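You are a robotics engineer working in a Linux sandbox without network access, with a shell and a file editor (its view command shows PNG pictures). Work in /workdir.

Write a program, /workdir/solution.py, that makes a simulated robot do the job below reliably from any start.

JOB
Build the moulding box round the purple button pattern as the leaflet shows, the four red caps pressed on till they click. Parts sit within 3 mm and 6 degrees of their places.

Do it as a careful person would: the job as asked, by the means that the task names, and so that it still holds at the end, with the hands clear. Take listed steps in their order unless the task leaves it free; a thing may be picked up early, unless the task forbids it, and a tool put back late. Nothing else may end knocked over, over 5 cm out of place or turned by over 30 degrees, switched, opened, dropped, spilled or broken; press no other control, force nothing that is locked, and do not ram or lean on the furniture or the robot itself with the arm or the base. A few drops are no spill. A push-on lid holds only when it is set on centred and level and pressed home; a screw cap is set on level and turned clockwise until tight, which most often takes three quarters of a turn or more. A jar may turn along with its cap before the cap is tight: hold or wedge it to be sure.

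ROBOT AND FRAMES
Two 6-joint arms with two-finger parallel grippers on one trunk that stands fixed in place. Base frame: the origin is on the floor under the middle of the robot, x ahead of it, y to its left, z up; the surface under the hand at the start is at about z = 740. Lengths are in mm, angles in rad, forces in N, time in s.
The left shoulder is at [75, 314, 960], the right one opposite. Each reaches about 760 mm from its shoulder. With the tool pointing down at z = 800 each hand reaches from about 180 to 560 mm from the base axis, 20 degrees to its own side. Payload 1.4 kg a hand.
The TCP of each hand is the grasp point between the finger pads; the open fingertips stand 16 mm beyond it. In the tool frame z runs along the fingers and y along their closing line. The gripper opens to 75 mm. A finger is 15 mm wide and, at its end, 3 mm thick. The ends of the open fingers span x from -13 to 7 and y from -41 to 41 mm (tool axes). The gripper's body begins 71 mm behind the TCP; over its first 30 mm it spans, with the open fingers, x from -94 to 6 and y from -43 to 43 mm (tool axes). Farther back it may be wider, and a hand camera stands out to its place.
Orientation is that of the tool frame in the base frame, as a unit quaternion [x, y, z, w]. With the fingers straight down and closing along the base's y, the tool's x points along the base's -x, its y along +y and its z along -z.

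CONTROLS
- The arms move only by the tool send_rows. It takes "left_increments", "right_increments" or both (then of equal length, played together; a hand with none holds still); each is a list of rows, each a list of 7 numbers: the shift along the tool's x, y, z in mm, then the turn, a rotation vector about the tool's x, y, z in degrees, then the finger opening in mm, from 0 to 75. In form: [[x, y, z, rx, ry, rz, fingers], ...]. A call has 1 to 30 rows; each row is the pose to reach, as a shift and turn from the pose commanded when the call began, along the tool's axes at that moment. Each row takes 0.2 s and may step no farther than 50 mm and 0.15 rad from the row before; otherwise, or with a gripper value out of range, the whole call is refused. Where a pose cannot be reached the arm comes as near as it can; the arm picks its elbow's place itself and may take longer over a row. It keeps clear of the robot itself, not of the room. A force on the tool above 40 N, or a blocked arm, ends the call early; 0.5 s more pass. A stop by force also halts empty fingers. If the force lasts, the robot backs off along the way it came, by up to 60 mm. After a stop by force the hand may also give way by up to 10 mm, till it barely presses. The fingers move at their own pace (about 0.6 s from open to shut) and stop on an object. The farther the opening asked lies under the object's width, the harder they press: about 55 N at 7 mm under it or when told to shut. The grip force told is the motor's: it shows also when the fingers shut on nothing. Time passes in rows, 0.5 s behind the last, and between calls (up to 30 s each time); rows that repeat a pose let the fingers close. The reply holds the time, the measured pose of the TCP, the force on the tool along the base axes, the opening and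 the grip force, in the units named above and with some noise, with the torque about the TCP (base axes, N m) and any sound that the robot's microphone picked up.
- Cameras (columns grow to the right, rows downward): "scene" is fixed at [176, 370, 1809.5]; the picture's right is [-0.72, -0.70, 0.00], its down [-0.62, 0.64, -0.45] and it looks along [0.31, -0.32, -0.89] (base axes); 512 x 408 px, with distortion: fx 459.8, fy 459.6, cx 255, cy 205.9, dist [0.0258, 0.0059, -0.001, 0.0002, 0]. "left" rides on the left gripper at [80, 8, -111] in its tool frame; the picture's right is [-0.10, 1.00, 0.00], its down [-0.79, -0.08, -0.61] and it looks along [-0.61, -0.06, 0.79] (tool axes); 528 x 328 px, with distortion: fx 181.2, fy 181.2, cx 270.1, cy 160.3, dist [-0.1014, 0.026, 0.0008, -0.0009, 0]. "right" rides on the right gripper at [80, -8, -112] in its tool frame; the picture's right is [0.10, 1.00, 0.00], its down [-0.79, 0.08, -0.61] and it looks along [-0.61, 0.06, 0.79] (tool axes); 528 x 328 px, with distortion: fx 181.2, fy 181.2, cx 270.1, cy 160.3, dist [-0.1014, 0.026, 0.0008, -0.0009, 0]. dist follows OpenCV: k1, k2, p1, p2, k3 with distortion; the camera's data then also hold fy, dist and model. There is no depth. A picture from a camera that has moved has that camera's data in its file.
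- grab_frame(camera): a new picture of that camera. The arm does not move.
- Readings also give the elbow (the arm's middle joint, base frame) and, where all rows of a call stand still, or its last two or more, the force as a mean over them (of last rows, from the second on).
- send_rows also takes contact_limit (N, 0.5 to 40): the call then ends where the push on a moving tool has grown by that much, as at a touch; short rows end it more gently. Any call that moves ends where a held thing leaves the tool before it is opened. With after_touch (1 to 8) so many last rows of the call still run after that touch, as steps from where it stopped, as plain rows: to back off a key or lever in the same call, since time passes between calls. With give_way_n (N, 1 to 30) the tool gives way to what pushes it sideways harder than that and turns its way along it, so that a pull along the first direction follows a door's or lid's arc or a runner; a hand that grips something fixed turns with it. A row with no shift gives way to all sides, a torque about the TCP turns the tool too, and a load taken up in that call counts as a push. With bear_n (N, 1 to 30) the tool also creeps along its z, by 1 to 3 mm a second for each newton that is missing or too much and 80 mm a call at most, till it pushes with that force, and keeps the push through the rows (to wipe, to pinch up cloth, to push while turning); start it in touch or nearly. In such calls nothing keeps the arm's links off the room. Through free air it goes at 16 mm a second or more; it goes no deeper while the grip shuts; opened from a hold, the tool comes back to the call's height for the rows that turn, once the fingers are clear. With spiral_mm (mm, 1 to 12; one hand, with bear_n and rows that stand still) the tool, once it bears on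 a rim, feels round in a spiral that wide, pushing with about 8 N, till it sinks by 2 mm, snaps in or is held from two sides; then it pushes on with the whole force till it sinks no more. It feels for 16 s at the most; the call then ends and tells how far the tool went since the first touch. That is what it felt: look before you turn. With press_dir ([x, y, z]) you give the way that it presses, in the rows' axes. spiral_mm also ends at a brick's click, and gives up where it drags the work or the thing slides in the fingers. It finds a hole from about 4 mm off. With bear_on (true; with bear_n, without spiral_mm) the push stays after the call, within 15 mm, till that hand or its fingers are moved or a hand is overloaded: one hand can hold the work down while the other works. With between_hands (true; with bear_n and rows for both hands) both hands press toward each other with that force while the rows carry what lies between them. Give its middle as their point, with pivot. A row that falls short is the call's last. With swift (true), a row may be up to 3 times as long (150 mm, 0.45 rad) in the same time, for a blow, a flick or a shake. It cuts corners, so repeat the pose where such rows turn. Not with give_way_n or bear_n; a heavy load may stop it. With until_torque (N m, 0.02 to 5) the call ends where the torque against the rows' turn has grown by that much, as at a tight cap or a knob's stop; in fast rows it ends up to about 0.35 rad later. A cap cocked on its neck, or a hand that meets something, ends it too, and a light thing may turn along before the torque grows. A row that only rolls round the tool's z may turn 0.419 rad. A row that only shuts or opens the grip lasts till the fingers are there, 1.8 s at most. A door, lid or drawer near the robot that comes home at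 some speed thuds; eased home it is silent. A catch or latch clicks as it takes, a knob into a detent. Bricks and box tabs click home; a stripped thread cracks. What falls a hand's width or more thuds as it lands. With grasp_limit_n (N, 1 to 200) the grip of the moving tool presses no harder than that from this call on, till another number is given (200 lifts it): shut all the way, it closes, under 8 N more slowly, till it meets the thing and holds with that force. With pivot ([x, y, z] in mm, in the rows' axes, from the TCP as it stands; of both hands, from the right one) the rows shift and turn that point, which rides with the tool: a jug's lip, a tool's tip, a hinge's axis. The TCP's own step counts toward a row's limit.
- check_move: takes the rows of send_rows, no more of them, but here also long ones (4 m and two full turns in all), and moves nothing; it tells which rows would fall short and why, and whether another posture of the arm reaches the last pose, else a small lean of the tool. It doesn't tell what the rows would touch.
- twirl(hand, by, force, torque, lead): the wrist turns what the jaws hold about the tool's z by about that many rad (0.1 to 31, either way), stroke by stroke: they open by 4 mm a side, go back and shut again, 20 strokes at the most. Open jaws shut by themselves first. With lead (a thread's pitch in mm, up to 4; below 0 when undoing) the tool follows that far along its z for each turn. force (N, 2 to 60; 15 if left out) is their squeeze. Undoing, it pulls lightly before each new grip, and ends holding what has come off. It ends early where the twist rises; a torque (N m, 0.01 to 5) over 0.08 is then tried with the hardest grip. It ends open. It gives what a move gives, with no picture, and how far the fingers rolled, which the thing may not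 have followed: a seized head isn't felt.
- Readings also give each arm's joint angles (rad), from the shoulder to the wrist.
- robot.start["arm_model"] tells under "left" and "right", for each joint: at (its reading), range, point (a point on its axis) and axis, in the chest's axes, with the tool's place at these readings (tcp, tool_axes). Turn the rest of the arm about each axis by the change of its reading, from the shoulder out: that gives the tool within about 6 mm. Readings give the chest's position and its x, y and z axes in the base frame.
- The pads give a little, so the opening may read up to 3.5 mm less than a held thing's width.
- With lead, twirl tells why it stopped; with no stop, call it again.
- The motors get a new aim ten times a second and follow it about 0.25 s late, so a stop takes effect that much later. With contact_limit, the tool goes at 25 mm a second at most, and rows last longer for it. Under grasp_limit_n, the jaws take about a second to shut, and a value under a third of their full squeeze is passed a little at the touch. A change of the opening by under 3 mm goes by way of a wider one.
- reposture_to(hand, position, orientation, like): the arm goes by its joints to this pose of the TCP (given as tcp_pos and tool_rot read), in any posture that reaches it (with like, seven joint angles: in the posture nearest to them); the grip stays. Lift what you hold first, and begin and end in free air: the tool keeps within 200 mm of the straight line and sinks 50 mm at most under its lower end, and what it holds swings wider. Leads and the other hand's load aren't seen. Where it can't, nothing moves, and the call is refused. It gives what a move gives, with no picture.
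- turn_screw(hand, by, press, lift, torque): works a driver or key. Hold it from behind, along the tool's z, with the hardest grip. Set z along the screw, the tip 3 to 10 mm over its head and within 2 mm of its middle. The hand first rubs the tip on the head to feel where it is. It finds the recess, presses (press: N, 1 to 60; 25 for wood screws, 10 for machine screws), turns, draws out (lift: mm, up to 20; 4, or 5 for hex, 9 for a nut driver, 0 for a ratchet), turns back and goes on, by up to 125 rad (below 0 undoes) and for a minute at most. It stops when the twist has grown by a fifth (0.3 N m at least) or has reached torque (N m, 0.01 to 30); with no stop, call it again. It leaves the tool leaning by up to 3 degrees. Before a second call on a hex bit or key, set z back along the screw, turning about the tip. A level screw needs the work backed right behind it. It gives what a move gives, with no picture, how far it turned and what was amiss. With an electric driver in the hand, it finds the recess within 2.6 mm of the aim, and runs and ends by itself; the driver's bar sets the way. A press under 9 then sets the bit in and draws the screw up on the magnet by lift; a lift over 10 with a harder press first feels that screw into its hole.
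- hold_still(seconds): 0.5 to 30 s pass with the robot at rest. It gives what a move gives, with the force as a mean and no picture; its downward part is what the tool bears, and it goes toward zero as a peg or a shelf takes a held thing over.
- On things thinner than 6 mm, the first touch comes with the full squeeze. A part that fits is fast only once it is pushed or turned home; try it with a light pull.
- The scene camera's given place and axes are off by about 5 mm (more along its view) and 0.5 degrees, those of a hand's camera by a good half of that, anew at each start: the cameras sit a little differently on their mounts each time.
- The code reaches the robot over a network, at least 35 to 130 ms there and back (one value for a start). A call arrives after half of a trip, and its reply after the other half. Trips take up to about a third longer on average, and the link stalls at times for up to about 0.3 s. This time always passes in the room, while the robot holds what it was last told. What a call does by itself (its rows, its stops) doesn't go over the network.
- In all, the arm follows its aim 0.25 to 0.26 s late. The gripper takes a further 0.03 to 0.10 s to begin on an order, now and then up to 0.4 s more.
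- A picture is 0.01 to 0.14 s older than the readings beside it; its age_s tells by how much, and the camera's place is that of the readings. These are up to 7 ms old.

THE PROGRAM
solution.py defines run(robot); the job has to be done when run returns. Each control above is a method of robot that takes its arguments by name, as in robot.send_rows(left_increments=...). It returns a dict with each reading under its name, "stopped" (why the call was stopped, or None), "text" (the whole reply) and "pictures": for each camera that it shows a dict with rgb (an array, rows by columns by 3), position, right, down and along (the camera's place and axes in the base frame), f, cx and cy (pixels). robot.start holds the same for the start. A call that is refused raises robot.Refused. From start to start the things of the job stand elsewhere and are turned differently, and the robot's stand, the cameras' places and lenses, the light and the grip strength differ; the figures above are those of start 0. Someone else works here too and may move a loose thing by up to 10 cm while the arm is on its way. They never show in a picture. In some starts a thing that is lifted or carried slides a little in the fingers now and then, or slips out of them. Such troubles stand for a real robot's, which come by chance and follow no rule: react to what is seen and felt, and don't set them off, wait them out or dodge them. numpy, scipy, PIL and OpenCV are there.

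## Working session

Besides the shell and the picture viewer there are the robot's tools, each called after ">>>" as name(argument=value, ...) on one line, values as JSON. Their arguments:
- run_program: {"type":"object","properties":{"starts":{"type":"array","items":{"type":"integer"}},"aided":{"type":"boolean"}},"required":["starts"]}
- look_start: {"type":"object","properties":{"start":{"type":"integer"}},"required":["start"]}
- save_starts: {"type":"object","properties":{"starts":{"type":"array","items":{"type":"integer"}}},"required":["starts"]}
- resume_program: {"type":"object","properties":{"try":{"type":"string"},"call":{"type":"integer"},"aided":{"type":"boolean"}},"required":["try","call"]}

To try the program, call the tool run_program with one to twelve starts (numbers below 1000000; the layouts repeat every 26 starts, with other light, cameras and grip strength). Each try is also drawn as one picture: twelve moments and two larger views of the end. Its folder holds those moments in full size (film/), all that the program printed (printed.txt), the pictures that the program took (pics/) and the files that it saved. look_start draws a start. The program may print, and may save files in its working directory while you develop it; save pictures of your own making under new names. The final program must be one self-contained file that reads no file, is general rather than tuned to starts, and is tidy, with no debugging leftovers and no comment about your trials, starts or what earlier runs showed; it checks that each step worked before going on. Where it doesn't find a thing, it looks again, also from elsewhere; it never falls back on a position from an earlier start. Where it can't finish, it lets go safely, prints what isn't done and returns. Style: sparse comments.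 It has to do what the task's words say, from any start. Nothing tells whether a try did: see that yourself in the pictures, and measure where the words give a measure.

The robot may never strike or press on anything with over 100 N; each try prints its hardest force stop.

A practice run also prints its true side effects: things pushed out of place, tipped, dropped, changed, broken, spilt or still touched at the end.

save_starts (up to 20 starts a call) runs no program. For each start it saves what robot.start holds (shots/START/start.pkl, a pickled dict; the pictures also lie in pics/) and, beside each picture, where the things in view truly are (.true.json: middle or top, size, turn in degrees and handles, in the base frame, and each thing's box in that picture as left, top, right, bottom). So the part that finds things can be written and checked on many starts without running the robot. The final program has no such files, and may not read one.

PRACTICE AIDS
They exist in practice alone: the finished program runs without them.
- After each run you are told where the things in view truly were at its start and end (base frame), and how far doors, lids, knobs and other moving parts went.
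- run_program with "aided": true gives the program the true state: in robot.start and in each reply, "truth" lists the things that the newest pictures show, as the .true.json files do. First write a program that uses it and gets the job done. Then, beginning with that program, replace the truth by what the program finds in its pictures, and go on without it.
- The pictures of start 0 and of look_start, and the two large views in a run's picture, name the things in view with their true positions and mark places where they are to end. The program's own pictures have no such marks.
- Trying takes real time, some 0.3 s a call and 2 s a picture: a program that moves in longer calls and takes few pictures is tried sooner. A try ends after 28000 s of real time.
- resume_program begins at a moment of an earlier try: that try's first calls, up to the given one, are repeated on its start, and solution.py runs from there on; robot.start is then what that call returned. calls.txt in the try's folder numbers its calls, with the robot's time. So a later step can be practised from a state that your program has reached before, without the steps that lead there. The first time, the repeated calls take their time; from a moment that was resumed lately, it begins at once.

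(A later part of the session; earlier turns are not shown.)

```bash
cd /workdir; cat src/9_job* src/x_log*; cat w/build.sh w/final.sh w/s.sh
```

```text
# ---------------------------------------------------------------- the job

STEPS = ([("pattern", frame((0, 0, POCKET), turn(Z, -90)))]
         + [("cone", frame((x, y, PLATE))) for x, y in PEGS]
         + [("notched wall", frame((x, 0, PLATE), turn(Z, 90))) for x in (52, -52)]
         + [("short wall", frame((0, y, PLATE))) for y in (-68, 68)]
         + [("cap", frame((x, y, POST))) for x, y in POSTS]
         + [("bridge", frame((0, 0, PLATE + NOTCH - 4.6))), ("pin", frame((0, 0, POCKET + 16)))])
# Where to feel for a seat: mm along and across the camera's line of sight, and degrees about the vertical.
PECKS = {True: [(0, 0, 0), (0, 0, 0), (1.5, 0, 0), (-1.5, 0, 0), (0, 1.2, 0), (0, -1.2, 0)],
         False: [(0, 0, 0), (0, 0.8, 0), (0, -0.8, 0), (0, 0, 0.9), (0, 0, -0.9), (1.7, 0, 0), (-1.7, 0, 0)]}


def tolerances(shift, degrees):
    return np.r_[np.ones(3) * shift, np.ones(3) * np.radians(degrees)]


def squeezed(kind, in_hand, grasp):
    """The part's pose in the tool's frame once the jaws have centred and aligned it."""
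    axis = unit(in_hand[1, :3] * [1, 1, 0]) if kind.round else grasp[:3, 1]
    centre = apply(in_hand @ grasp, PINCH)
    return pivoted(centre, np.r_[0, -centre[1], 0, rotvec(swing(in_hand[:3, :3] @ axis, Y))]) @ in_hand


def misfit(kind, pose, seat):
    """How far a part is from its seat: sideways and upward in mm, and in degrees."""
    offset = apply(pose, kind.middle) - apply(seat, kind.middle)
    turned = min(norm(gap(pose, seat @ spin)[3:]) for spin in kind.spins)
    return np.array([norm(offset[:2]), offset[2], angle(pose[:3, 2], Z) if kind.round else math.degrees(turned)])


def apart(a, b, points):
    """How far the points lie from each other at most under two poses."""
    return np.linalg.norm(apply(a, points) - apply(b, points), axis=1).max()


class Job(Cell):
    def roomy(self, arm, tool, width, ground, extras):
        """The widest of these openings at which the fingers have room."""
        openings = [min(width + extra, 75) for extra in extras]
        return next((w for w in openings if room_cost(arm, tool[None], w, ground)[0] < 1), openings[-1])

    def gauge(self, arm, picture):
        """Measure how the held part sits between the jaws, and whether it has slid in them."""
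        kind, tool, R = arm.held.kind, picture.tool, twice(picture.tool[:3, :3])
        body, firm = Body(kind.shape, tool @ arm.anchor, True), 0.4 if kind.round else 0.8
        view = (picture, [body], self.bench.bodies() + picture.robot[:1])

        def fit(shift, degrees, sinking=0.0, *searches):
            down = np.r_[tool[2, :3] * [1, 0, 1] * sinking, 0, 0, 0]
            spread = spread_of((shift, 0.25, shift), (firm, degrees, firm)) + np.outer(down, down)
            return Fit([view], apply(tool, PINCH), R @ spread @ R.T, (3, 2, 2), searches)

        best = fit(0.7, 0.6)
        note('gauge', best.quality, best.support, best.count, deg(best.nudge))  #dbg
        if best.support < 0.85:
            slid = max(fit(1.5, 5, 4, NARROW), fit(5, 14, 8, WIDE, NARROW), key=lambda f: f.support)
            note('  wide', slid.quality, slid.support, slid.count, deg(slid.nudge))  #dbg
            if slid.support > max(best.support + 0.1, 0.65) and slid.quality > 0.55 and slid.refutes(best):
                note('SLID', deg(slid.nudge))  #dbg
                best, arm.anchor = slid, inverse(tool) @ slid.motion @ body.pose
        if best.quality > 0.55:
            arm.in_hand = inverse(tool) @ best.motion @ body.pose
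        keep(picture, arm, self.bench)  #dbg

    def fetch(self, route):
        """Take the route's part. The arm that holds it, or None if things have turned out to lie otherwise."""
        part, kind, bench = route.part, route.kind, self.bench
        cost, arm, planned, index = route.first_grasp()
        grasp, width, expected = kind.grasps[0][index], kind.grasps[1][index], part.pose
        twisted = not kind.round and abs((inverse(expected) @ planned)[:3, 1] @ np.cross(grasp[:3, 1], Z)) > 0.25
        opening = 75 if twisted else self.roomy(arm, planned, width, route.ground, (18, 14, 10, 7))
        tips = apply(planned, hand_points(round(opening))[0])[:, 2].min()
        rise = max(apply(expected, kind.points)[:, 2].max() - tips + 14, 20)
        note('FETCH', kind.name, arm.side, cost, part.middle, 'lean', angle(planned[:3, 2], -Z), 'opening', opening, 'rise', rise)  #dbg
        if not self.move(arm, shifted(planned, rise * Z), opening):
            arm.barred.append((planned, 30))
            return None
        picture = self.look(arm)
        if picture.fitted:
            bench.review(picture)
        if not part.sure or not bench.locate(part, picture):
            arm.barred.append((planned, 2))
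            part.sure = False
            return None

        def aim():
            return part.pose @ inverse(expected) @ planned if apart(part.pose, expected, kind.points) < 6 else None

        tool, tolerance, off = aim(), tolerances(1.5, 2.5), np.inf
        if tool is None:
            return None
        arm.settle(shifted(tool, rise * Z), PINCH, tolerances((2.5, 2.5, 6), 4), tries=2)
        for _ in range(3 * arm.lower(tool, pace=8)):
            arm.settle(tool, PINCH, tolerance, tries=6)
            tool = aim() if bench.locate(part, self.look(arm), 1.5) else None
            off = np.inf if tool is None else np.abs(arm.errors(tool, PINCH, tolerance)[0]).max()
            if off < 1.3 or tool is None:
                break
        if off < 2.5:
            arm.rest(0)
            arm.send([arm.command])
        note('shut', off, arm.opening, width)  #dbg
        if not width - 4.5 < arm.opening < width + 1.5:
            arm.barred.append((planned, 4))
            part.sure = False
            arm.rest(opening)
            arm.follow(arm.column(arm.tool(), rise))
            return None
        arm.held, arm.held_width = part, width
        arm.in_hand = squeezed(kind, inverse(arm.tool()) @ part.pose, grasp)
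        bench.parts.remove(part)
        picture = self.look(arm, touching=True)
        arm.in_hand = arm.anchor = squeezed(kind, inverse(picture.tool) @ part.pose, grasp)
        self.gauge(arm, picture)
        arm.follow(arm.column(arm.tool(), 30))
        self.gauge(arm, self.look(arm))
        return arm

    def align(self, arm, goal, above, tolerance):
        """Hover with the held part where the shoulder will bring it to a pose. False if it can't get near."""
        for _ in range(4):
            self.gauge(arm, self.look(arm, True))
            tool, foot = goal @ inverse(arm.in_hand), arm.in_hand[:3, 3]
            error = arm.errors(tool, foot, tolerance, above)[0]
            note('ALIGN', deg(error * tolerance))  #dbg
            if np.abs(error).max() < 1.3:
                break
            if arm.settle(tool, foot, tolerance, above) > 8:
                return False
        return True

    def feel(self, arm, mouth):
        """How far the held part is off a pose, sideways and below it, while it may be touching."""
        arm.rest()
        picture = self.look(arm, True, True)
        self.gauge(arm, picture)
        off = gap(picture.tool @ arm.in_hand, mouth)
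        note('FEEL', deg(off), 'read', gap(arm.tool() @ arm.in_hand, mouth)[:3])  #dbg
        return norm(off[:2]), -off[2]

    def press_on(self, arm, mouth):
        """Press a cap till it clicks. Without a click, a light pull tells whether it is fast."""
        for force in range(8, 25, 4):
            if not arm.snapped:
                arm.press(arm.in_hand[:3, 3], [force - 3, force])
        arm.rest()
        if not arm.snapped:
            arm.follow(arm.column(arm.tool(), 9), gently=True)
        return arm.snapped or self.feel(arm, mouth)[1] > 4

    def sink(self, arm, goal):
        """Let a part that has entered its seat down as far as the goal."""
        arm.lower(goal @ inverse(arm.in_hand), 3)
        for _ in range(3):
            if self.feel(arm, goal)[1] > -2:
                break
            arm.wiggle(arm.in_hand[:3, 3], 8)

    def insert(self, arm, goal, depth):
        """Let the held part into an opening that begins so far above the goal. False if it didn't go in."""
        kind, mouth, planned = arm.held.kind, shifted(goal, depth * Z), arm.in_hand
        tolerance = tolerances((0.35, 0.35, 4.5), (2.5, 2.5, 20) if kind.round else (1.5, 1.5, 0.3))
        along = unit((goal @ inverse(planned) @ arm.mount - goal)[:3, 3] * [1, 1, 0])
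        arm.snapped = False
        for a, b, twist in PECKS[kind.round]:
            if apart(inverse(arm.in_hand), inverse(planned), BULK) > 14:
                return False
            aim = nudged(mouth, np.r_[a * along + b * np.cross(Z, along), math.radians(twist) * Z])
            arm.lower(shifted(aim, 7 * Z) @ inverse(arm.in_hand))
            if not self.align(arm, aim, 7, tolerance):
                break
            foot = arm.in_hand[:3, 3]
            arm.plunge(foot, apply(arm.tool(), foot)[2] - mouth[2, 3] + min(depth, 7) + 1)
            note('PECK', a, b, twist, 'read', gap(arm.tool() @ arm.in_hand, mouth)[:3])  #dbg
            if mouth[2, 3] - apply(arm.tool(), foot)[2] < min(depth - 0.5, 5.5):
                arm.wiggle(foot, 6)
            aside, sunk = self.feel(arm, mouth)
            if arm.snapped or aside < 3.5 and sunk > min(depth - 1.5, 3.8):
                if depth > 8:
                    self.sink(arm, goal)
                if kind.name != "cap" or self.press_on(arm, mouth):
                    return True
            arm.follow(arm.column(arm.tool(), 15 + max(sunk, 0)), gently=True)
        arm.barred.append((goal @ inverse(planned), 5))
        return False

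    def set_down(self, arm, goal):
        self.align(arm, shifted(goal, 10 * Z), 4, tolerances((1, 1, 4), (1.5, 1.5, 5)))
        arm.lower(goal @ inverse(arm.in_hand), 2)

    def let_go(self, arm):
        part, tool = arm.held, arm.tool()
        opening = self.roomy(arm, tool, arm.held_width, self.bench.ground(), (14, 10, 7, 5))
        part.put(tool @ arm.in_hand)
        arm.held = None
        self.bench.parts.append(part)
        arm.rest(opening)
        arm.follow(arm.column(arm.tool(), 40), gently=True)

    def deliver(self, arm, route):
        """Bring the held part to its seat, or to where it is to wait."""
        part, kind = route.part, route.kind
        for attempt in itertools.count():
            plan = route.release(arm, inverse(arm.in_hand), arm.held_width)
            tool, final = plan or (part.pose @ inverse(arm.in_hand), False)
            goal = tool @ arm.in_hand
            rim = route.seat[2, 3] + kind.entry if final else -np.inf if racked(kind, goal) is None else RAIL
            depth = max(rim - apply(goal, kind.points)[:, 2].min(), 0)
            note('DELIVER', final, goal[:3, 3], 'tilt', angle(goal[:3, 2], Z), 'lean', angle(tool[:3, 2], -Z), 'depth', depth)  #dbg
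            planned = arm.in_hand
            arrived = self.move(arm, shifted(tool, (depth + 18) * Z))
            self.gauge(arm, self.look(arm, final))
            if not arrived:
                arm.barred.append((tool, 30))
            if attempt < 6 and (not arrived or apart(inverse(arm.in_hand), inverse(planned), BULK) > 14):
                continue
            if depth == 0 or attempt > 6:
                self.set_down(arm, goal)
                break
            if self.insert(arm, goal, depth):
                break
            if final and apart(inverse(arm.in_hand), inverse(planned), BULK) < 14:
                route = Route(self.arms, part, route.ground, route.seat, regrasp=True)
        self.let_go(arm)
        if final:
            self.check(arm, part, route.seat)
        else:
            part.pose = settled(kind, part.pose, self.bench.ground(part))
            part.sure = self.bench.locate(part, self.look(arm))

    def check(self, arm, part, seat):
        """Count the part as seated if the hand's camera shows it so."""
        kind, bench, released = part.kind, self.bench, part.pose
        nominal = min((seat @ spin for spin in kind.spins), key=lambda T: norm(gap(T, released)[3:]))
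        pictures = [self.look(arm, True)]
        for second in (False, True):
            sightings, options = [bench.sighting(part, picture) for picture in pictures], []
            for start, searches in ((nominal, ()), (nominal, (NARROW,)), (released, (NARROW,))):
                part.pose = start
                fit = bench.measure(part, sightings, spread_of((1, 1, 3), 3), searches)
                options.append((fit.quality + fit.support + 0.12 * (not searches), len(options), part.pose, fit))
            part.pose, fit = max(options)[2:]
            bench.read_relief(part, pictures[-1])
            off = misfit(kind, part.pose, seat)
            note('CHECK', kind.name, fit.quality, fit.support, fit.count, off, deg(fit.nudge), np.array([o[0] for o in options]))  #dbg
            good = (np.abs(off) < (2.3, 2.0, 5 if kind.round else 3.5)).all()
            if good and fit.quality > 0.55 and fit.support > 0.5 or arm.snapped and kind.name == "cap":
                part.seat, part.pose = seat, part.pose if good else nominal
                return
            if not second:
                pictures += filter(None, [self.view(arm, apply(seat, kind.middle), 200, part, unlike=pictures)])
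        note('UNSEATED')  #dbg
        if fit.quality > 0.6:
            part.sightings, part.sure = sightings, True

    def loose(self, name):
        """The loose parts of a kind, looked for afresh if none is known."""
        parts = [part for part in self.bench.parts if part.kind.name == name and part.seat is None]
        if any(part.pose is None for part in self.bench.parts):
            self.bench.discover([self.overview()])
        if all(part.pose is None for part in parts):
            self.search(parts[0])
        if all(part.pose is None for part in parts):
            raise Trouble(f"no loose {name} was found")
        return [part for part in parts if part.pose is not None]

    def recover(self):
        """Find the part that has slipped out of the fingers."""
        for arm in self.arms:
            if arm.held:
                part, place, arm.held = Part(arm.held.kind), apply(arm.tool(), PINCH), None
                note('DROPPED', part.kind.name, place)  #dbg
                self.bench.parts.append(part)
                arm.follow(arm.column(arm.tool(), 40))
                self.search(part, place)

    def filled(self, seat):
        return any(part.seat is seat for part in self.bench.parts)

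    def fill(self, name, seat):
        for arm in self.arms:
            arm.barred.clear()
        for _ in range(18):
            parts = self.loose(name)
            route = next_route(self.arms, self.bench, parts, seat)
            try:
                if route is None:
                    note('NO ROUTE', parts[0].middle)  #dbg
                    for part in parts:
                        self.study(part)
                elif not route.part.sure:
                    self.study(route.part)
                elif arm := self.fetch(route):
                    self.deliver(arm, route)
            except Dropped:
                self.recover()
            if self.filled(seat):
                return
        raise Trouble(f"the {name} would not go into its place")

    def inspect(self):
        """Look at the finished box from both sides; what shows out of its place no longer counts as seated."""
        pictures = list(filter(None, [self.view(arm, (0, 0, 45), 230, width=75) for arm in self.arms]))
        for part in self.bench.standing() if pictures else ():
            fit = self.bench.measure(part, [self.bench.sighting(part, p) for p in pictures], spread_of((1, 1, 1.5), 2))
            off = misfit(part.kind, part.pose, part.seat)
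            pro, con = sum(self.bench.shows(picture, part) for picture in pictures)
            note('INSPECT', part.kind.name, fit.quality, fit.count, off, pro, con)  #dbg
            if fit.quality > 0.6 and fit.count > 30 and (np.abs(off) > (3, 3, 6)).any() or con > 0.6 and con > 3 * pro:
                part.seat = None

    def build(self):
        self.orient()
        self.survey()
        for name, seat in STEPS:
            note('=====', name); checkpoint(self)  #dbg
            self.fill(name, seat)
        self.inspect()

    def leave(self):
        """Put down what is still held, and take both hands out of the way."""
        for arm in self.arms:
            if arm.held:
                try:
                    self.deliver(arm, Route(self.arms, arm.held, self.bench.ground()))
                except Dropped:
                    arm.held = None
        for arm in self.arms if self.scene_pose is not None else ():
            self.park(arm)


@logged  #dbg
def run(robot):
    job = Job(robot)
    for stage in (job.build, job.leave):
        try:
            stage()
        except Exception as error:
            note(traceback.format_exc())  #dbg
            print("Stopped:", error)
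    missing = [name for name, seat in STEPS if not job.filled(seat)]
    print("Not done: " + ", ".join(missing) if missing else "The moulding box is built.")


import pickle, time, traceback
np.set_printoptions(precision=2, suppress=True, linewidth=220)
class Tap:
    """Development only: records every call."""
    def __init__(self, robot):
        self.inner, self.start, self.Refused, self.log, self.calls = robot, robot.start, robot.Refused, [('start', {}, robot.start)], 0
        self.file = open('trace.txt', 'w'); self.t = 0; self.truth = robot.start.get('truth'); self.kept = {}
    def __getattr__(self, name):
        if name.startswith('__'): raise AttributeError(name)
        def call(**kw):
            if self.calls > BUDGET: raise KeyboardInterrupt('budget')
            r = getattr(self.inner, name)(**kw); self.log.append((name, kw, r)); self.calls += 1
            self.t = r.get('time_s', self.t)
            if name == 'grab_frame': self.truth = r.get('truth')
            extra = [l for l in r['text'].split('\n') if not l.startswith(('left_', 'right_', 'left joints', 'right joints', 'time_s', 'chest', 'truth', 'stops so far')) and name != 'grab_frame']
            if extra: note('TEXT', ' | '.join(extra)[:400])
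            return r
        return call
    def __reduce__(self): return (str, ('tap',))
TAP = None; BUDGET = 950
def note(*a):
    if TAP: print(f'[{TAP.calls} {TAP.t:.0f}s]', *[f'{x:.2f}' if isinstance(x, float) else x for x in a], file=TAP.file, flush=True)
def keep(picture, arm, bench):
    if TAP: TAP.kept[TAP.calls] = dict(pose=picture.pose, side=arm and arm.side, tool=arm and picture.pose @ inverse(arm.mount), opening=arm and arm.opening, q=arm and arm.q, balance=arm and arm.balance,
        held=arm and arm.held and (arm.held.kind.name, arm.in_hand), parts=[(p.kind.name, p.pose, p.seat is not None) for p in bench.parts])
def logged(f):
    def run(robot):
        global TAP
        TAP = Tap(robot)
        try: f(TAP)
        except BaseException:
            note(traceback.format_exc()); print(traceback.format_exc()[-600:])
        finally:
            pickle.dump((TAP.log, TAP.kept), open('log.pkl', 'wb')); print('cpu', round(time.process_time()), 'calls', TAP.calls)
    return run
def deg(v): return np.asarray(v) * [1, 1, 1, 57.3, 57.3, 57.3]
def _picture(data, balance, state):
    p = Picture.__new__(Picture); p.raw = np.float32(data); p.rebalance(balance); vars(p).update(state); return p
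Picture.__reduce__ = lambda p: (_picture, (np.uint8(p.raw), p.rgb.sum((0, 1)) / p.raw.sum((0, 1)), {k: v for k, v in vars(p).items() if k not in ('raw', 'rgb', 'features', 'warm', 'tint')}))
def _kind(name): return KINDS[name]
class _P(pickle.Pickler):
    def persistent_id(self, o): return 'robot' if isinstance(o, Tap) else ('kind', o.name) if isinstance(o, Kind) else ('cls', o.__name__) if (isinstance(o, type) or o is _picture) and globals().get(o.__name__) is o else ('cls', 'BOARD') if o is BOARD else ('cls', 'BASE') if o is BASE else ('shape', [k.name for k in KINDS.values() if k.shape is o][0]) if isinstance(o, Shape) and any(k.shape is o for k in KINDS.values()) else None
class _U(pickle.Unpickler):
    def persistent_load(self, i): return TAP if i == 'robot' else KINDS[i[1]] if i[0] == 'kind' else KINDS[i[1]].shape if i[0] == 'shape' else globals()[i[1]]
def checkpoint(job):
    fixture, job.bench.fixture = job.bench.fixture, None; k = sum(p.seat is not None for p in job.bench.parts)
    with open(f'state_{k}_{TAP.calls}.pkl', 'wb') as f: _P(f).dump(job)
    job.bench.fixture = fixture
def restore(path):
    job = _U(open(path, 'rb')).load(); job.bench.fixture = Ground([Body(BOARD), Body(BASE)])
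    if TAP: TAP.calls = int(path.split('_')[-1][:-4]); open(f'first_{TAP.calls}', 'w')
    return job
cat src/[1-8]_*.py src/x_log.py src/9_job.py $1 > solution.py; python3 -m py_compile solution.py && wc -l solution.py
cat src/[1-9]_*.py | grep -v '#dbg$' > solution.py; python3 -m py_compile solution.py && wc -l solution.py
awk -F'[][ ]' -v a=${2:-0} -v b=${3:-99999} '$2>=a && $2<=b' runs/$1/trace.txt | grep -E "=====|FETCH|DELIVER|PECK|FEEL|CHECK|TEXT|DROPPED|gone|found|shut|Error|Trouble|SLID|unfitted|UNSEATED|NO ROUTE|INSPECT|STUDY" | cut -c1-170
```

```bash
cd /workdir; grep INSPECT runs/021_start*/trace.txt | grep wall | cut -c1-150; grep -h TEXT runs/021_start53/trace.txt runs/021_start56/trace.txt runs/021_start70/trace.txt | grep -iv "heard\|blocked" | cut -c1-260; ls -la runs/021_start76; tail -5 runs/021_start76/trace.txt; cat runs/021_start76/printed.txt
```

```text
runs/021_start53/trace.txt:[653 1354s] INSPECT notched wall 0.91 53 [ 0.41 -1.47  0.85] 0.42 0.11
runs/021_start53/trace.txt:[653 1354s] INSPECT notched wall 0.99 249 [ 0.99 -0.57  0.75] 1.15 0.11
runs/021_start53/trace.txt:[653 1354s] INSPECT short wall 0.81 37 [ 0.22 -0.02  1.16] 0.63 0.15
runs/021_start53/trace.txt:[653 1354s] INSPECT short wall 0.94 36 [1.08 0.69 3.43] 0.56 0.08
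runs/021_start54/trace.txt:[650 1335s] INSPECT notched wall 0.99 81 [ 0.34 -0.67  1.3 ] 0.59 0.10
runs/021_start54/trace.txt:[650 1335s] INSPECT notched wall 0.98 121 [ 0.49 -0.33  0.17] 0.49 0.14
runs/021_start54/trace.txt:[650 1335s] INSPECT short wall 1.00 64 [0.64 0.05 0.32] 1.26 0.15
runs/021_start54/trace.txt:[650 1335s] INSPECT short wall 0.95 57 [ 0.45 -0.93  2.54] 0.59 0.12
runs/021_start56/trace.txt:[639 1096s] INSPECT notched wall 0.92 38 [ 0.3  -0.64  1.24] 0.52 0.10
runs/021_start56/trace.txt:[639 1096s] INSPECT notched wall 0.96 154 [ 0.33 -0.4   0.66] 0.55 0.18
runs/021_start56/trace.txt:[639 1096s] INSPECT short wall 0.82 51 [ 1.68 -0.64  4.47] 0.45 0.09
runs/021_start56/trace.txt:[639 1096s] INSPECT short wall 0.80 41 [ 1.   -0.76  1.55] 1.22 0.10
runs/021_start60/trace.txt:[508 964s] INSPECT notched wall 0.91 56 [ 0.76 -0.86  1.09] 0.60 0.08
runs/021_start60/trace.txt:[508 964s] INSPECT notched wall 0.97 270 [ 0.53 -0.11  0.88] 1.18 0.10
runs/021_start60/trace.txt:[508 964s] INSPECT short wall 0.88 59 [0.34 0.28 0.38] 0.84 0.13
runs/021_start60/trace.txt:[508 964s] INSPECT short wall 0.96 51 [ 1.22 -0.35  3.19] 0.63 0.06
runs/021_start61/trace.txt:[474 922s] INSPECT notched wall 0.93 61 [ 0.69 -0.56  0.89] 0.69 0.12
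runs/021_start61/trace.txt:[474 922s] INSPECT notched wall 1.00 279 [0.32 0.08 0.5 ] 1.07 0.17
runs/021_start61/trace.txt:[474 922s] INSPECT short wall 0.95 63 [1.66 0.53 5.09] 0.92 0.13
runs/021_start61/trace.txt:[474 922s] INSPECT short wall 0.73 67 [ 0.4  -0.09  1.65] 0.92 0.10
runs/021_start64/trace.txt:[610 1183s] INSPECT notched wall 1.00 39 [ 0.61 -0.3   1.32] 0.38 0.06
runs/021_start64/trace.txt:[610 1183s] INSPECT notched wall 1.00 122 [ 0.83 -0.25  0.7 ] 0.55 0.07
runs/021_start64/trace.txt:[610 1183s] INSPECT short wall 0.79 42 [ 0.59 -0.97  0.29] 0.50 0.10
runs/021_start64/trace.txt:[610 1183s] INSPECT short wall 0.76 42 [ 1.14 -1.    3.51] 1.09 0.08
runs/021_start71/trace.txt:[674 1388s] INSPECT notched wall 0.97 59 [ 0.81 -0.43  0.36] 0.63 0.09
runs/021_start71/trace.txt:[674 1388s] INSPECT notched wall 0.99 270 [ 0.68 -0.04  0.71] 1.18 0.12
runs/021_start71/trace.txt:[674 1388s] INSPECT short wall 0.72 57 [0.09 0.3  0.59] 0.85 0.11
runs/021_start71/trace.txt:[674 1388s] INSPECT short wall 0.96 54 [0.52 0.34 1.65] 0.67 0.09
runs/021_start74/trace.txt:[701 1502s] INSPECT notched wall 1.00 92 [ 0.65 -0.35  1.45] 0.60 0.08
runs/021_start74/trace.txt:[701 1502s] INSPECT notched wall 0.98 161 [ 0.79 -0.49  0.09] 0.59 0.09
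runs/021_start74/trace.txt:[701 1502s] INSPECT short wall 0.94 33 [ 1.53 -1.66  0.68] 1.25 0.16
runs/021_start74/trace.txt:[701 1502s] INSPECT short wall 0.98 55 [ 3.05 -0.69  6.97] 0.56 0.12
runs/021_start75/trace.txt:[639 1295s] INSPECT notched wall 0.98 54 [ 0.54 -0.78  0.47] 0.56 0.09
runs/021_start75/trace.txt:[639 1295s] INSPECT notched wall 0.98 272 [0.39 0.05 0.36] 1.21 0.08
runs/021_start75/trace.txt:[639 1295s] INSPECT short wall 0.91 58 [ 1.86 -0.17  4.71] 0.64 0.08
runs/021_start75/trace.txt:[639 1295s] INSPECT short wall 0.80 46 [0.22 0.1  0.44] 0.80 0.10
runs/021_start85/trace.txt:[693 1245s] INSPECT notched wall 0.94 32 [ 0.64 -0.76  0.67] 0.35 0.10
runs/021_start85/trace.txt:[693 1245s] INSPECT notched wall 0.99 128 [ 0.16 -0.25  0.5 ] 0.55 0.13
runs/021_start85/trace.txt:[693 1245s] INSPECT short wall 0.67 46 [ 0.51 -1.12  1.36] 0.57 0.20
runs/021_start85/trace.txt:[693 1245s] INSPECT short wall 1.00 40 [ 0.53 -0.25  0.83] 1.35 0.08
[368 630s] TEXT stopped in row 3 (left hand): the force on the tool passed its limit at 40 N (the readings are from after the stop); the commanded pose is now the measured one
[458 810s] TEXT stopped in row 3 (right hand): the force on the tool passed its limit at 40 N (the readings are from after the stop); the commanded pose is now the measured one
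[102 275s] TEXT stopped in row 5 (right hand): the force on the tool passed its limit at 40 N (the readings are from after the stop); the commanded pose is now the measured one
[270 565s] TEXT stopped in row 14 (right hand): the held thing left the tool; the commanded pose is now the measured one
[668 1612s] TEXT stopped in row 6 (left hand): the held thing left the tool; the commanded pose is now the measured one
total 34716
drwxr-xr-x  4 agent agent    4096 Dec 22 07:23 .
drwxr-xr-x 74 agent agent    4096 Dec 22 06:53 ..
-rw-r--r--  1 agent agent   10224 Jan  1  1970 calls.txt
drwxr-xr-x  2 agent agent    4096 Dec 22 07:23 film
-rw-r--r--  1 agent agent 1429620 Jan  1  1970 film.png
drwxr-xr-x  2 agent agent   12288 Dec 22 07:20 pics
-rw-r--r--  1 agent agent       0 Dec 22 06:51 printed.txt
-rw-r--r--  1 agent agent  120177 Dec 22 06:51 solution.py
-rw-r--r--  1 agent agent 4304263 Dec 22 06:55 state_0_25.pkl
-rw-r--r--  1 agent agent 4302837 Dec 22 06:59 state_1_86.pkl
-rw-r--r--  1 agent agent 4301432 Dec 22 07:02 state_2_125.pkl
-rw-r--r--  1 agent agent 4300212 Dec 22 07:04 state_3_161.pkl
-rw-r--r--  1 agent agent 4298994 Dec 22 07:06 state_4_195.pkl
-rw-r--r--  1 agent agent 4297456 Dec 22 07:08 state_5_227.pkl
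-rw-r--r--  1 agent agent 4296235 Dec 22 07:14 state_6_367.pkl
-rw-r--r--  1 agent agent 3774140 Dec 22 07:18 state_7_435.pkl
-rw-r--r--  1 agent agent   57869 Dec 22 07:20 trace.txt
[460 696s] ALIGN [-0.26 -0.1  -0.81  0.17 -0.26 -0.21]
[461 698s] PECK 0 0 0 read [-0.78 -0.7  -4.95]
[464 702s] look right q 0.88 650 [-0.05 -0.39  0.17  0.07  0.02  0.13] sd [0.07 0.16 0.08 0.06 0.05 0.04]
[464 702s] gauge 1.00 0.92 36 [ 0.12  0.21  0.39  0.02  0.06 -0.  ]
[464 702s] FEEL [ 0.35  0.28 -5.58 -0.31  0.59  0.12] read [ 0.11  0.23 -5.35]
```

```bash
cd /workdir; sh w/s.sh 021_start70 | awk '/===== notched/{f=1} f' | head -120; echo; sh w/s.sh 019_start44 | awk '/===== notched/{f=1} /===== short/{f=0} f'
```

```text
[211 467s] ===== notched wall
[211 467s] FETCH notched wall left 17.33 [ 30.02 245.07  23.09] lean 41.45 opening 64.50 rise 20
[223 498s] shut 0.91 45.80 46.50
[226 500s] DELIVER False [ 30. 170.   0.] tilt 0.00 lean 40.93 depth 11.80
[230 506s]   unfitted 0.32 366
[243 519s] PECK 0 0 0 read [-1.02  0.54 -5.47]
[246 522s] FEEL [ -0.03  -0.63 -11.08   0.95   0.58  -0.42] read [  0.14   0.01 -10.73]
[249 525s] FEEL [ 0.31 -1.62 -0.35  0.19  0.11 -0.35] read [ 0.11 -0.14 -0.47]
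[253 530s] FETCH notched wall right 6.84 [ 30.07 168.9   23.29] lean 59.53 opening 64.50 rise 42.16
[266 558s] shut 0.65 45.70 46.50
[269 561s] DELIVER True [52.  0. 36.] tilt 0.00 lean 59.42 depth 32.00
[270 565s] TEXT stopped in row 14 (right hand): the held thing left the tool; the commanded pose is now the measured one
[271 566s] DROPPED notched wall [ 45.76  88.63 169.95]
[274 572s] found notched wall [ 59.4  227.93  27.45] 70.41
[274 572s] FETCH notched wall left 16.84 [ 89.21 244.95  22.31] lean 61.09 opening 53.50 rise 46.29
[287 604s] shut 1.16 45.70 46.50
[290 606s] DELIVER True [52.   -0.   58.35] tilt 7.00 lean 60.44 depth 16.67
[305 624s] PECK 0 0 0 read [-0.5   1.05 -4.82]
[308 627s] FEEL [ -0.4   -0.5  -11.19  -0.28   0.63   0.05] read [ -0.09   0.4  -11.13]
[311 630s] FEEL [ 0.1  -1.33  0.23 -0.56  0.01  0.01] read [ 0.19 -0.28  0.24]
[315 635s] CHECK notched wall 0.94 0.89 351 [ 1.67 37.91  7.35] [ 0.03 -1.13 -0.48  0.37 -1.49 -0.  ] [0.3  0.26 1.83]
[317 641s] CHECK notched wall 0.93 0.90 506 [ 1.71 37.87  7.43] [ 0.09 -1.11 -0.52  0.28 -1.42 -0.13] [0.29 0.16 1.84]
[317 641s] UNSEATED
[317 641s] FETCH notched wall right 18.60 [52.38  1.66 80.87] lean 61.45 opening 64.50 rise 50.63
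[328 666s] shut 1.06 45.60 46.50
[331 669s] DELIVER False [ 30. 170.   0.] tilt 0.00 lean 60.85 depth 11.80
[335 678s] SLID [ -3.09  -0.37 -20.26   0.08   3.32   0.64]
[338 682s] SLID [ 2.49  0.06 19.94  0.11 -1.56 -0.74]
[355 702s] PECK 0 0 0 read [ 3.63  0.63 -1.8 ]
[358 706s] SLID [-4.05 -0.87 -8.62 -2.18 11.67  0.28]
[358 706s] FEEL [ -7.28  -0.01 -10.28  -0.31   9.5   -0.76] read [ -7.44  -0.12 -11.13]
[359 709s] DELIVER False [52.95 -1.27 58.19] tilt 7.73 lean 75.61 depth 0
[361 715s] SLID [  1.86   1.54   9.66   2.53 -12.1    3.01]
[361 715s] DELIVER False [ 30. 170.   0.] tilt 0.00 lean 61.33 depth 11.80
[384 747s] SLID [ -2.63  -0.19 -17.54  -2.14   5.15  -0.18]
[387 753s] DELIVER False [ 30. 170.   0.] tilt 0.00 lean 66.43 depth 11.80
[389 758s] SLID [-0.57 -0.04 17.96  1.92 -5.46  0.19]
[389 758s] DELIVER False [ 30. 170.   0.] tilt 0.00 lean 60.97 depth 11.80
[398 788s] DELIVER False [ -35. -265.    0.] tilt 0.00 lean 60.99 depth 0
[413 828s] STUDY notched wall [ -36.6  -261.88   10.78]
[417 853s] NO ROUTE [ 46.8  193.37  24.68]
[417 853s] STUDY notched wall [ 46.8  193.37  24.68]
[423 896s] STUDY notched wall [ -16.03 -251.5     2.28]
[429 925s] NO ROUTE [ 29.2  169.    24.28]
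[429 925s] STUDY notched wall [ 29.2  169.    24.28]
[435 963s] STUDY notched wall [ -18.99 -247.7     2.28]
[442 993s] FETCH notched wall right 10.39 [ 29.24 169.13  22.59] lean 49.28 opening 64.50 rise 26.73
[458 1053s] shut 0.53 0.30 46.50
[461 1059s] STUDY notched wall [ 29.64 169.23  22.43]
[468 1091s] FETCH notched wall right 19.47 [ 29.62 200.84  23.08] lean 59.85 opening 64.50 rise 44.02
[482 1138s] shut 0.79 0.00 46.50
[485 1144s] STUDY notched wall [ 29.7  200.87  22.88]
[492 1176s] FETCH notched wall right 15.05 [ 28.33 223.29  22.82] lean 63.78 opening 64.50 rise 54.33
[512 1238s] shut 1.24 0.00 46.50
[515 1245s] STUDY notched wall [ 28.24 223.34  22.66]
[522 1277s] FETCH notched wall left 18.53 [ 29.6  250.93  23.19] lean 60.16 opening 53.50 rise 43.99
[529 1308s] shut 0.29 45.70 46.50
[532 1313s] DELIVER True [52.    0.   58.35] tilt 7.00 lean 60.70 depth 16.67
[543 1341s] PECK 0 0 0 read [-0.89  0.92 -6.01]
[545 1343s] FEEL [-0.35  0.64 -4.44 -0.11  0.15 -0.28] read [-0.6   0.21 -4.51]
[548 1349s] FEEL [ 0.3  -1.38  0.19 -0.36 -0.58  0.02] read [ 0.49 -0.62 -0.01]
[552 1357s] CHECK notched wall 0.95 0.91 361 [ 1.55 38.11  7.37] [ 0.16 -0.86 -0.04  0.08 -0.59  0.14] [0.25 0.16 1.86]
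[554 1366s] CHECK notched wall 0.95 0.90 528 [ 1.58 38.07  7.46] [ 0.17 -0.83 -0.08 -0.02 -0.61  0.05] [0.33 0.2  1.85]
[554 1366s] UNSEATED
[554 1366s] FETCH notched wall left 25.42 [52.5   1.5  81.07] lean 61.29 opening 64.50 rise 60.32
[565 1397s] shut 1.01 45.70 46.50
[568 1402s] DELIVER False [ 30. 275.   0.] tilt 0.00 lean 59.94 depth 11.80
[579 1428s] PECK 0 0 0 read [-0.54 -0.13 -5.02]
[582 1432s]   unfitted 0.00 0
[582 1432s] FEEL [-1.34  0.98 -9.54  0.19  0.2  -0.28] read [-0.77 -0.2  -9.69]
[585 1437s]   unfitted 0.00 0
[585 1437s] FEEL [-0.35  0.49  0.12  0.01  0.08 -0.05] read [ 0.37 -0.51 -0.11]
[589 1445s] FETCH notched wall left 14.89 [ 30.4  275.22  22.45] lean 60.40 opening 64.50 rise 44.53
[598 1465s] shut 0.91 45.70 46.50
[601 1469s] DELIVER True [52.    0.   58.35] tilt 7.00 lean 60.67 depth 16.67
[613 1495s] PECK 0 0 0 read [-0.73  0.72 -3.66]
[616 1499s] FEEL [-0.7  -0.45 -7.11 -0.29  0.5  -0.42] read [-0.38 -0.19 -7.22]
[619 1505s] FEEL [ 0.49 -1.43 -0.15 -0.38 -0.81  0.33] read [ 0.   -1.62 -0.2 ]
[623 1512s] CHECK notched wall 0.89 0.91 366 [ 1.57 37.82  7.3 ] [ 0.86  0.03 -0.14  0.26  0.61  0.05] [0.27 0.21 1.8 ]
[625 1519s] CHECK notched wall 0.91 0.91 528 [ 1.61 37.76  7.36] [ 0.87  0.06 -0.19  0.21  0.43 -0.05] [0.31 0.17 1.83]
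[625 1519s] UNSEATED
[625 1519s] FETCH notched wall left 26.14 [52.66  1.46 80.76] lean 60.36 opening 64.50 rise 57.81
[635 1543s] shut 0.77 45.90 46.50
[638 1548s] DELIVER False [ 30. 275.   0.] tilt 0.00 lean 60.01 depth 11.80
[647 1569s] PECK 0 0 0 read [-0.05 -0.2  -1.9 ]
[650 1574s]   unfitted 0.90 21
[650 1574s] FEEL [-0.82  1.19 -7.02  0.33 -0.04  0.22] read [ 0.16  0.54 -7.05]
[653 1579s]   unfitted 0.70 20
[653 1579s] FEEL [-0.26  0.31  0.18 -0.16 -0.39 -0.05] read [ 0.97 -0.26 -0.2 ]
[657 1587s] FETCH notched wall left 14.99 [ 30.4  275.33  22.49] lean 60.28 opening 64.50 rise 44.16
[666 1607s] shut 1.27 45.60 46.50
[668 1612s] TEXT stopped in row 6 (left hand): the held thing left the tool; the commanded pose is now the measured one
[669 1614s] DROPPED notched wall [ 35.76 314.3   81.33]
[672 1620s] found notched wall [ 52.47 273.95  14.08] 90.00

[495 809s] ===== notched wall
[496 809s] FETCH notched wall left 14.98 [ 30. 245.  23.] lean 36.00 opening 64.50 rise 20
[506 840s] shut 0.61 45.70 46.50
[509 843s] DELIVER False [ 30. 185.   0.] tilt 0.00 lean 35.40 depth 11.80
[525 862s] PECK 0 0 read [-1.7   0.17 -5.47]
[528 866s] FEEL [ -0.1    0.52 -11.62   0.     0.9   -0.41] read [ -0.24  -0.04 -11.18]
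[531 868s] FEEL [ 0.65  0.66  0.03 -0.15 -0.09 -0.22] read [0.35 0.22 0.21]
[536 873s] FETCH notched wall right 7.81 [ 30.61 185.74  23.07] lean 59.91 opening 64.50 rise 44.20
[547 903s] shut 0.37 45.90 46.50
[550 906s] DELIVER True [52.   0.  36.1] tilt 2.00 lean 59.63 depth 33.86
[562 923s] PECK 0 0 read [-1.46 -0.68 -6.1 ]
[564 924s] FEEL [-0.47 -0.55 -4.48 -0.63  0.62 -0.03] read [-0.82 -0.51 -4.36]
[567 928s] FEEL [ 0.53 -0.72  3.12 -0.33 -0.08 -0.05] read [-0.21  0.08  3.16]
[570 932s] FEEL [ 0.41 -0.72  1.84 -0.28 -0.01 -0.1 ] read [-0.4   0.49  1.78]
[574 937s] CHECK notched wall 0.94 0.99 125 [ 0.7  -0.19  1.06] [ 0.7  -0.1  -0.19 -0.36  0.52 -0.85]
[574 937s] ===== notched wall
[575 937s] FETCH notched wall left 5.89 [ 90. 245.  23.] lean 48.00 opening 64.50 rise 20
[587 964s] shut 0.66 45.80 46.50
[590 967s] DELIVER True [-52.   0.  36.] tilt 0.00 lean 47.79 depth 32.00
[607 989s] PECK 0 0 read [-0.55  0.18 -4.99]
[610 992s] FEEL [ 0.77 -0.29 -9.29  0.47  0.73  0.09] read [ 0.62 -0.34 -9.35]
[613 996s] FEEL [ 0.3   0.17 -3.45 -0.03  0.49  0.21] read [ 0.45  0.49 -3.24]
[617 1001s] CHECK notched wall 0.99 0.98 172 [ 0.79 -0.25  0.15] [ 0.18 -0.77 -0.25 -0.08  0.12  0.  ]
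```

```bash
cd /workdir; awk -F'[][ ]' '$2>=360 && $2<=374' runs/021_start53/trace.txt | cut -c1-200; echo; awk -F'[][ ]' '$2>=448 && $2<=464' runs/021_start56/trace.txt | cut -c1-200; echo; awk -F'[][ ]' '$2>=92 && $2<=106' runs/021_start70/trace.txt | cut -c1-200
```

```text
[363 613s] look left q 0.96 349 [-0.28 -0.06 -0.51 -0.01  0.08 -0.02] sd [0.18 0.17 0.19 0.05 0.06 0.05]
[363 613s] CHECK cap 0.99 0.98 91 [0.41 0.1  0.31] [-0.18 -0.37  0.1  -0.31 -0.01  0.47] [2.09 1.97 1.99]
[363 613s] ===== cap
[363 613s] FETCH cap left 7.29 [ -60.92 -157.93    6.96] lean 48.00 opening 46 rise 23.86
[365 624s] look left q 0.90 797 [-0.59 -1.22  0.22 -0.04  0.01 -0.14] sd [0.07 0.09 0.1  0.03 0.05 0.05]
[365 624s] locate cap 2 0.98 [-0.31 -0.25  0.03 -0.08 -0.11  6.27] [ -61.25 -158.17    6.99] 0.13
[365 624s] settle [-0.83 -0.41  6.59 -0.35 -0.12  6.46]
[366 627s] settle [ 0.71 -1.46  8.23 -0.27 -0.86  4.45]
[367 628s] settle [-0.74 -1.39  4.06  0.11 -0.66  2.92]
[368 630s] TEXT stopped in row 3 (left hand): the force on the tool passed its limit at 40 N (the readings are from after the stop); the commanded pose is now the measured one
[369 630s] shut inf 45.30 28
[372 634s] STUDY cap [ -61.25 -158.17    6.99]

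[448 790s] TEXT heard: snap
[448 790s] press 12 [ 1.01  1.99  3.27  4.97 -1.62  0.02] [-0.5, -1.6, 17.0]
[453 795s] look right q 0.95 619 [-0.36  0.77  0.18  0.04 -0.03  0.07] sd [0.15 0.18 0.19 0.05 0.07 0.04]
[453 795s] CHECK cap 0.97 0.98 91 [0.41 0.08 0.54] [ 0.4   0.07  0.08 -0.48 -0.24  0.61] [2.07 1.96 1.92]
[453 795s] ===== cap
[453 795s] FETCH cap right 3.88 [ 141.   -269.34    6.98] lean 41.94 opening 46 rise 23.92
[455 805s] look right q 0.99 358 [-0.4  -0.15 -0.3   0.06  0.15  0.01] sd [0.12 0.1  0.08 0.03 0.06 0.04]
[455 805s] locate cap 2 1.00 [ 0.07  0.02 -0.12 -0.02  0.06 -5.98] [ 141.08 -269.31    6.87] 0.12
[455 805s] settle [ 1.27 -3.34 -0.34  0.04  0.23 -6.24]
[456 807s] settle [-1.13 -2.03 -0.53 -0.42  1.07 -4.3 ]
[457 808s] settle [ 2.38 -0.74  4.48 -0.58  0.36 -3.12]
[458 810s] TEXT stopped in row 3 (right hand): the force on the tool passed its limit at 40 N (the readings are from after the stop); the commanded pose is now the measured one
[459 810s] shut inf 45.80 28
[462 814s] STUDY cap [ 141.08 -269.31    6.87]
[464 821s] look right q 0.96 407 [-0.43  0.31  0.07  0.06  0.12  0.1 ] sd [0.1  0.1  0.11 0.03 0.06 0.05]

[92 248s] kick [  0.     0.   -13.48  -1.77   2.23  -0.87] [ -0.06   0.17 -26.94   4.32   0.11  -1.5 ]
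[92 248s] settle [-1.05 -0.89 -3.34  0.47  0.18 -0.04]
[93 248s] look right q 0.93 961 [ 0.71  0.53  0.68  0.04 -0.03 -0.02] sd [0.08 0.04 0.03 0.03 0.03 0.02]
[93 248s] gauge 0.96 0.99 127 [ 0.19  0.03 -0.99  0.72 -0.34  0.49]
[93 248s] ALIGN [-0.24 -0.3  -2.34  0.57  0.12 -0.1 ]
[94 250s] PECK 0 0 0 read [ 1.67  0.97 -3.22]
[97 253s] look right q 0.94 1164 [ 0.55  0.14 -1.2   0.02  0.13  0.11] sd [0.09 0.04 0.03 0.03 0.04 0.02]
[97 253s] gauge 0.93 0.97 120 [ 0.16 -0.   -0.96  0.88 -0.43  0.47]
[97 253s] FEEL [ 1.78  0.8  -5.15 -0.36 -0.51 -0.03] read [ 1.9   0.99 -6.33]
[101 258s]   unfitted 0.09 858
[101 258s] look right q 0.92 1159 [ 9.98  4.7  10.19  0.74 -1.79 -0.03] sd [0.09 0.06 0.04 0.03 0.03 0.02]
[101 258s] relief 4.78
[101 258s] CHECK pattern 0.99 0.97 84 [0.35 0.31 0.48] [ 0.27 -0.22  0.31 -0.29 -0.25 -0.29] [2.08 1.96 1.97]
[101 258s] ===== cone
[101 258s] FETCH cone right 5.95 [-110.9     6.99    9.98] lean 36.00 opening 34 rise 25.35
[102 275s] TEXT stopped in row 5 (right hand): the force on the tool passed its limit at 40 N (the readings are from after the stop); the commanded pose is now the measured one
[103 276s] FETCH cone right 5.95 [-110.9     6.99    9.98] lean 36.00 opening 34 rise 25.35
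[106 296s] look right q 0.93 924 [-1.98 -0.29  0.14 -0.05 -0.03  0.01] sd [0.09 0.17 0.18 0.02 0.05 0.04]
[106 296s] locate cone 2 0.81 [ 0.03  0.14  0.02  0.01 -0.01 -3.16] [-110.88    7.12   10.01] 0.01
[106 296s] settle [-4.4  -2.35 -0.04 -0.2   0.11 -3.13]
```

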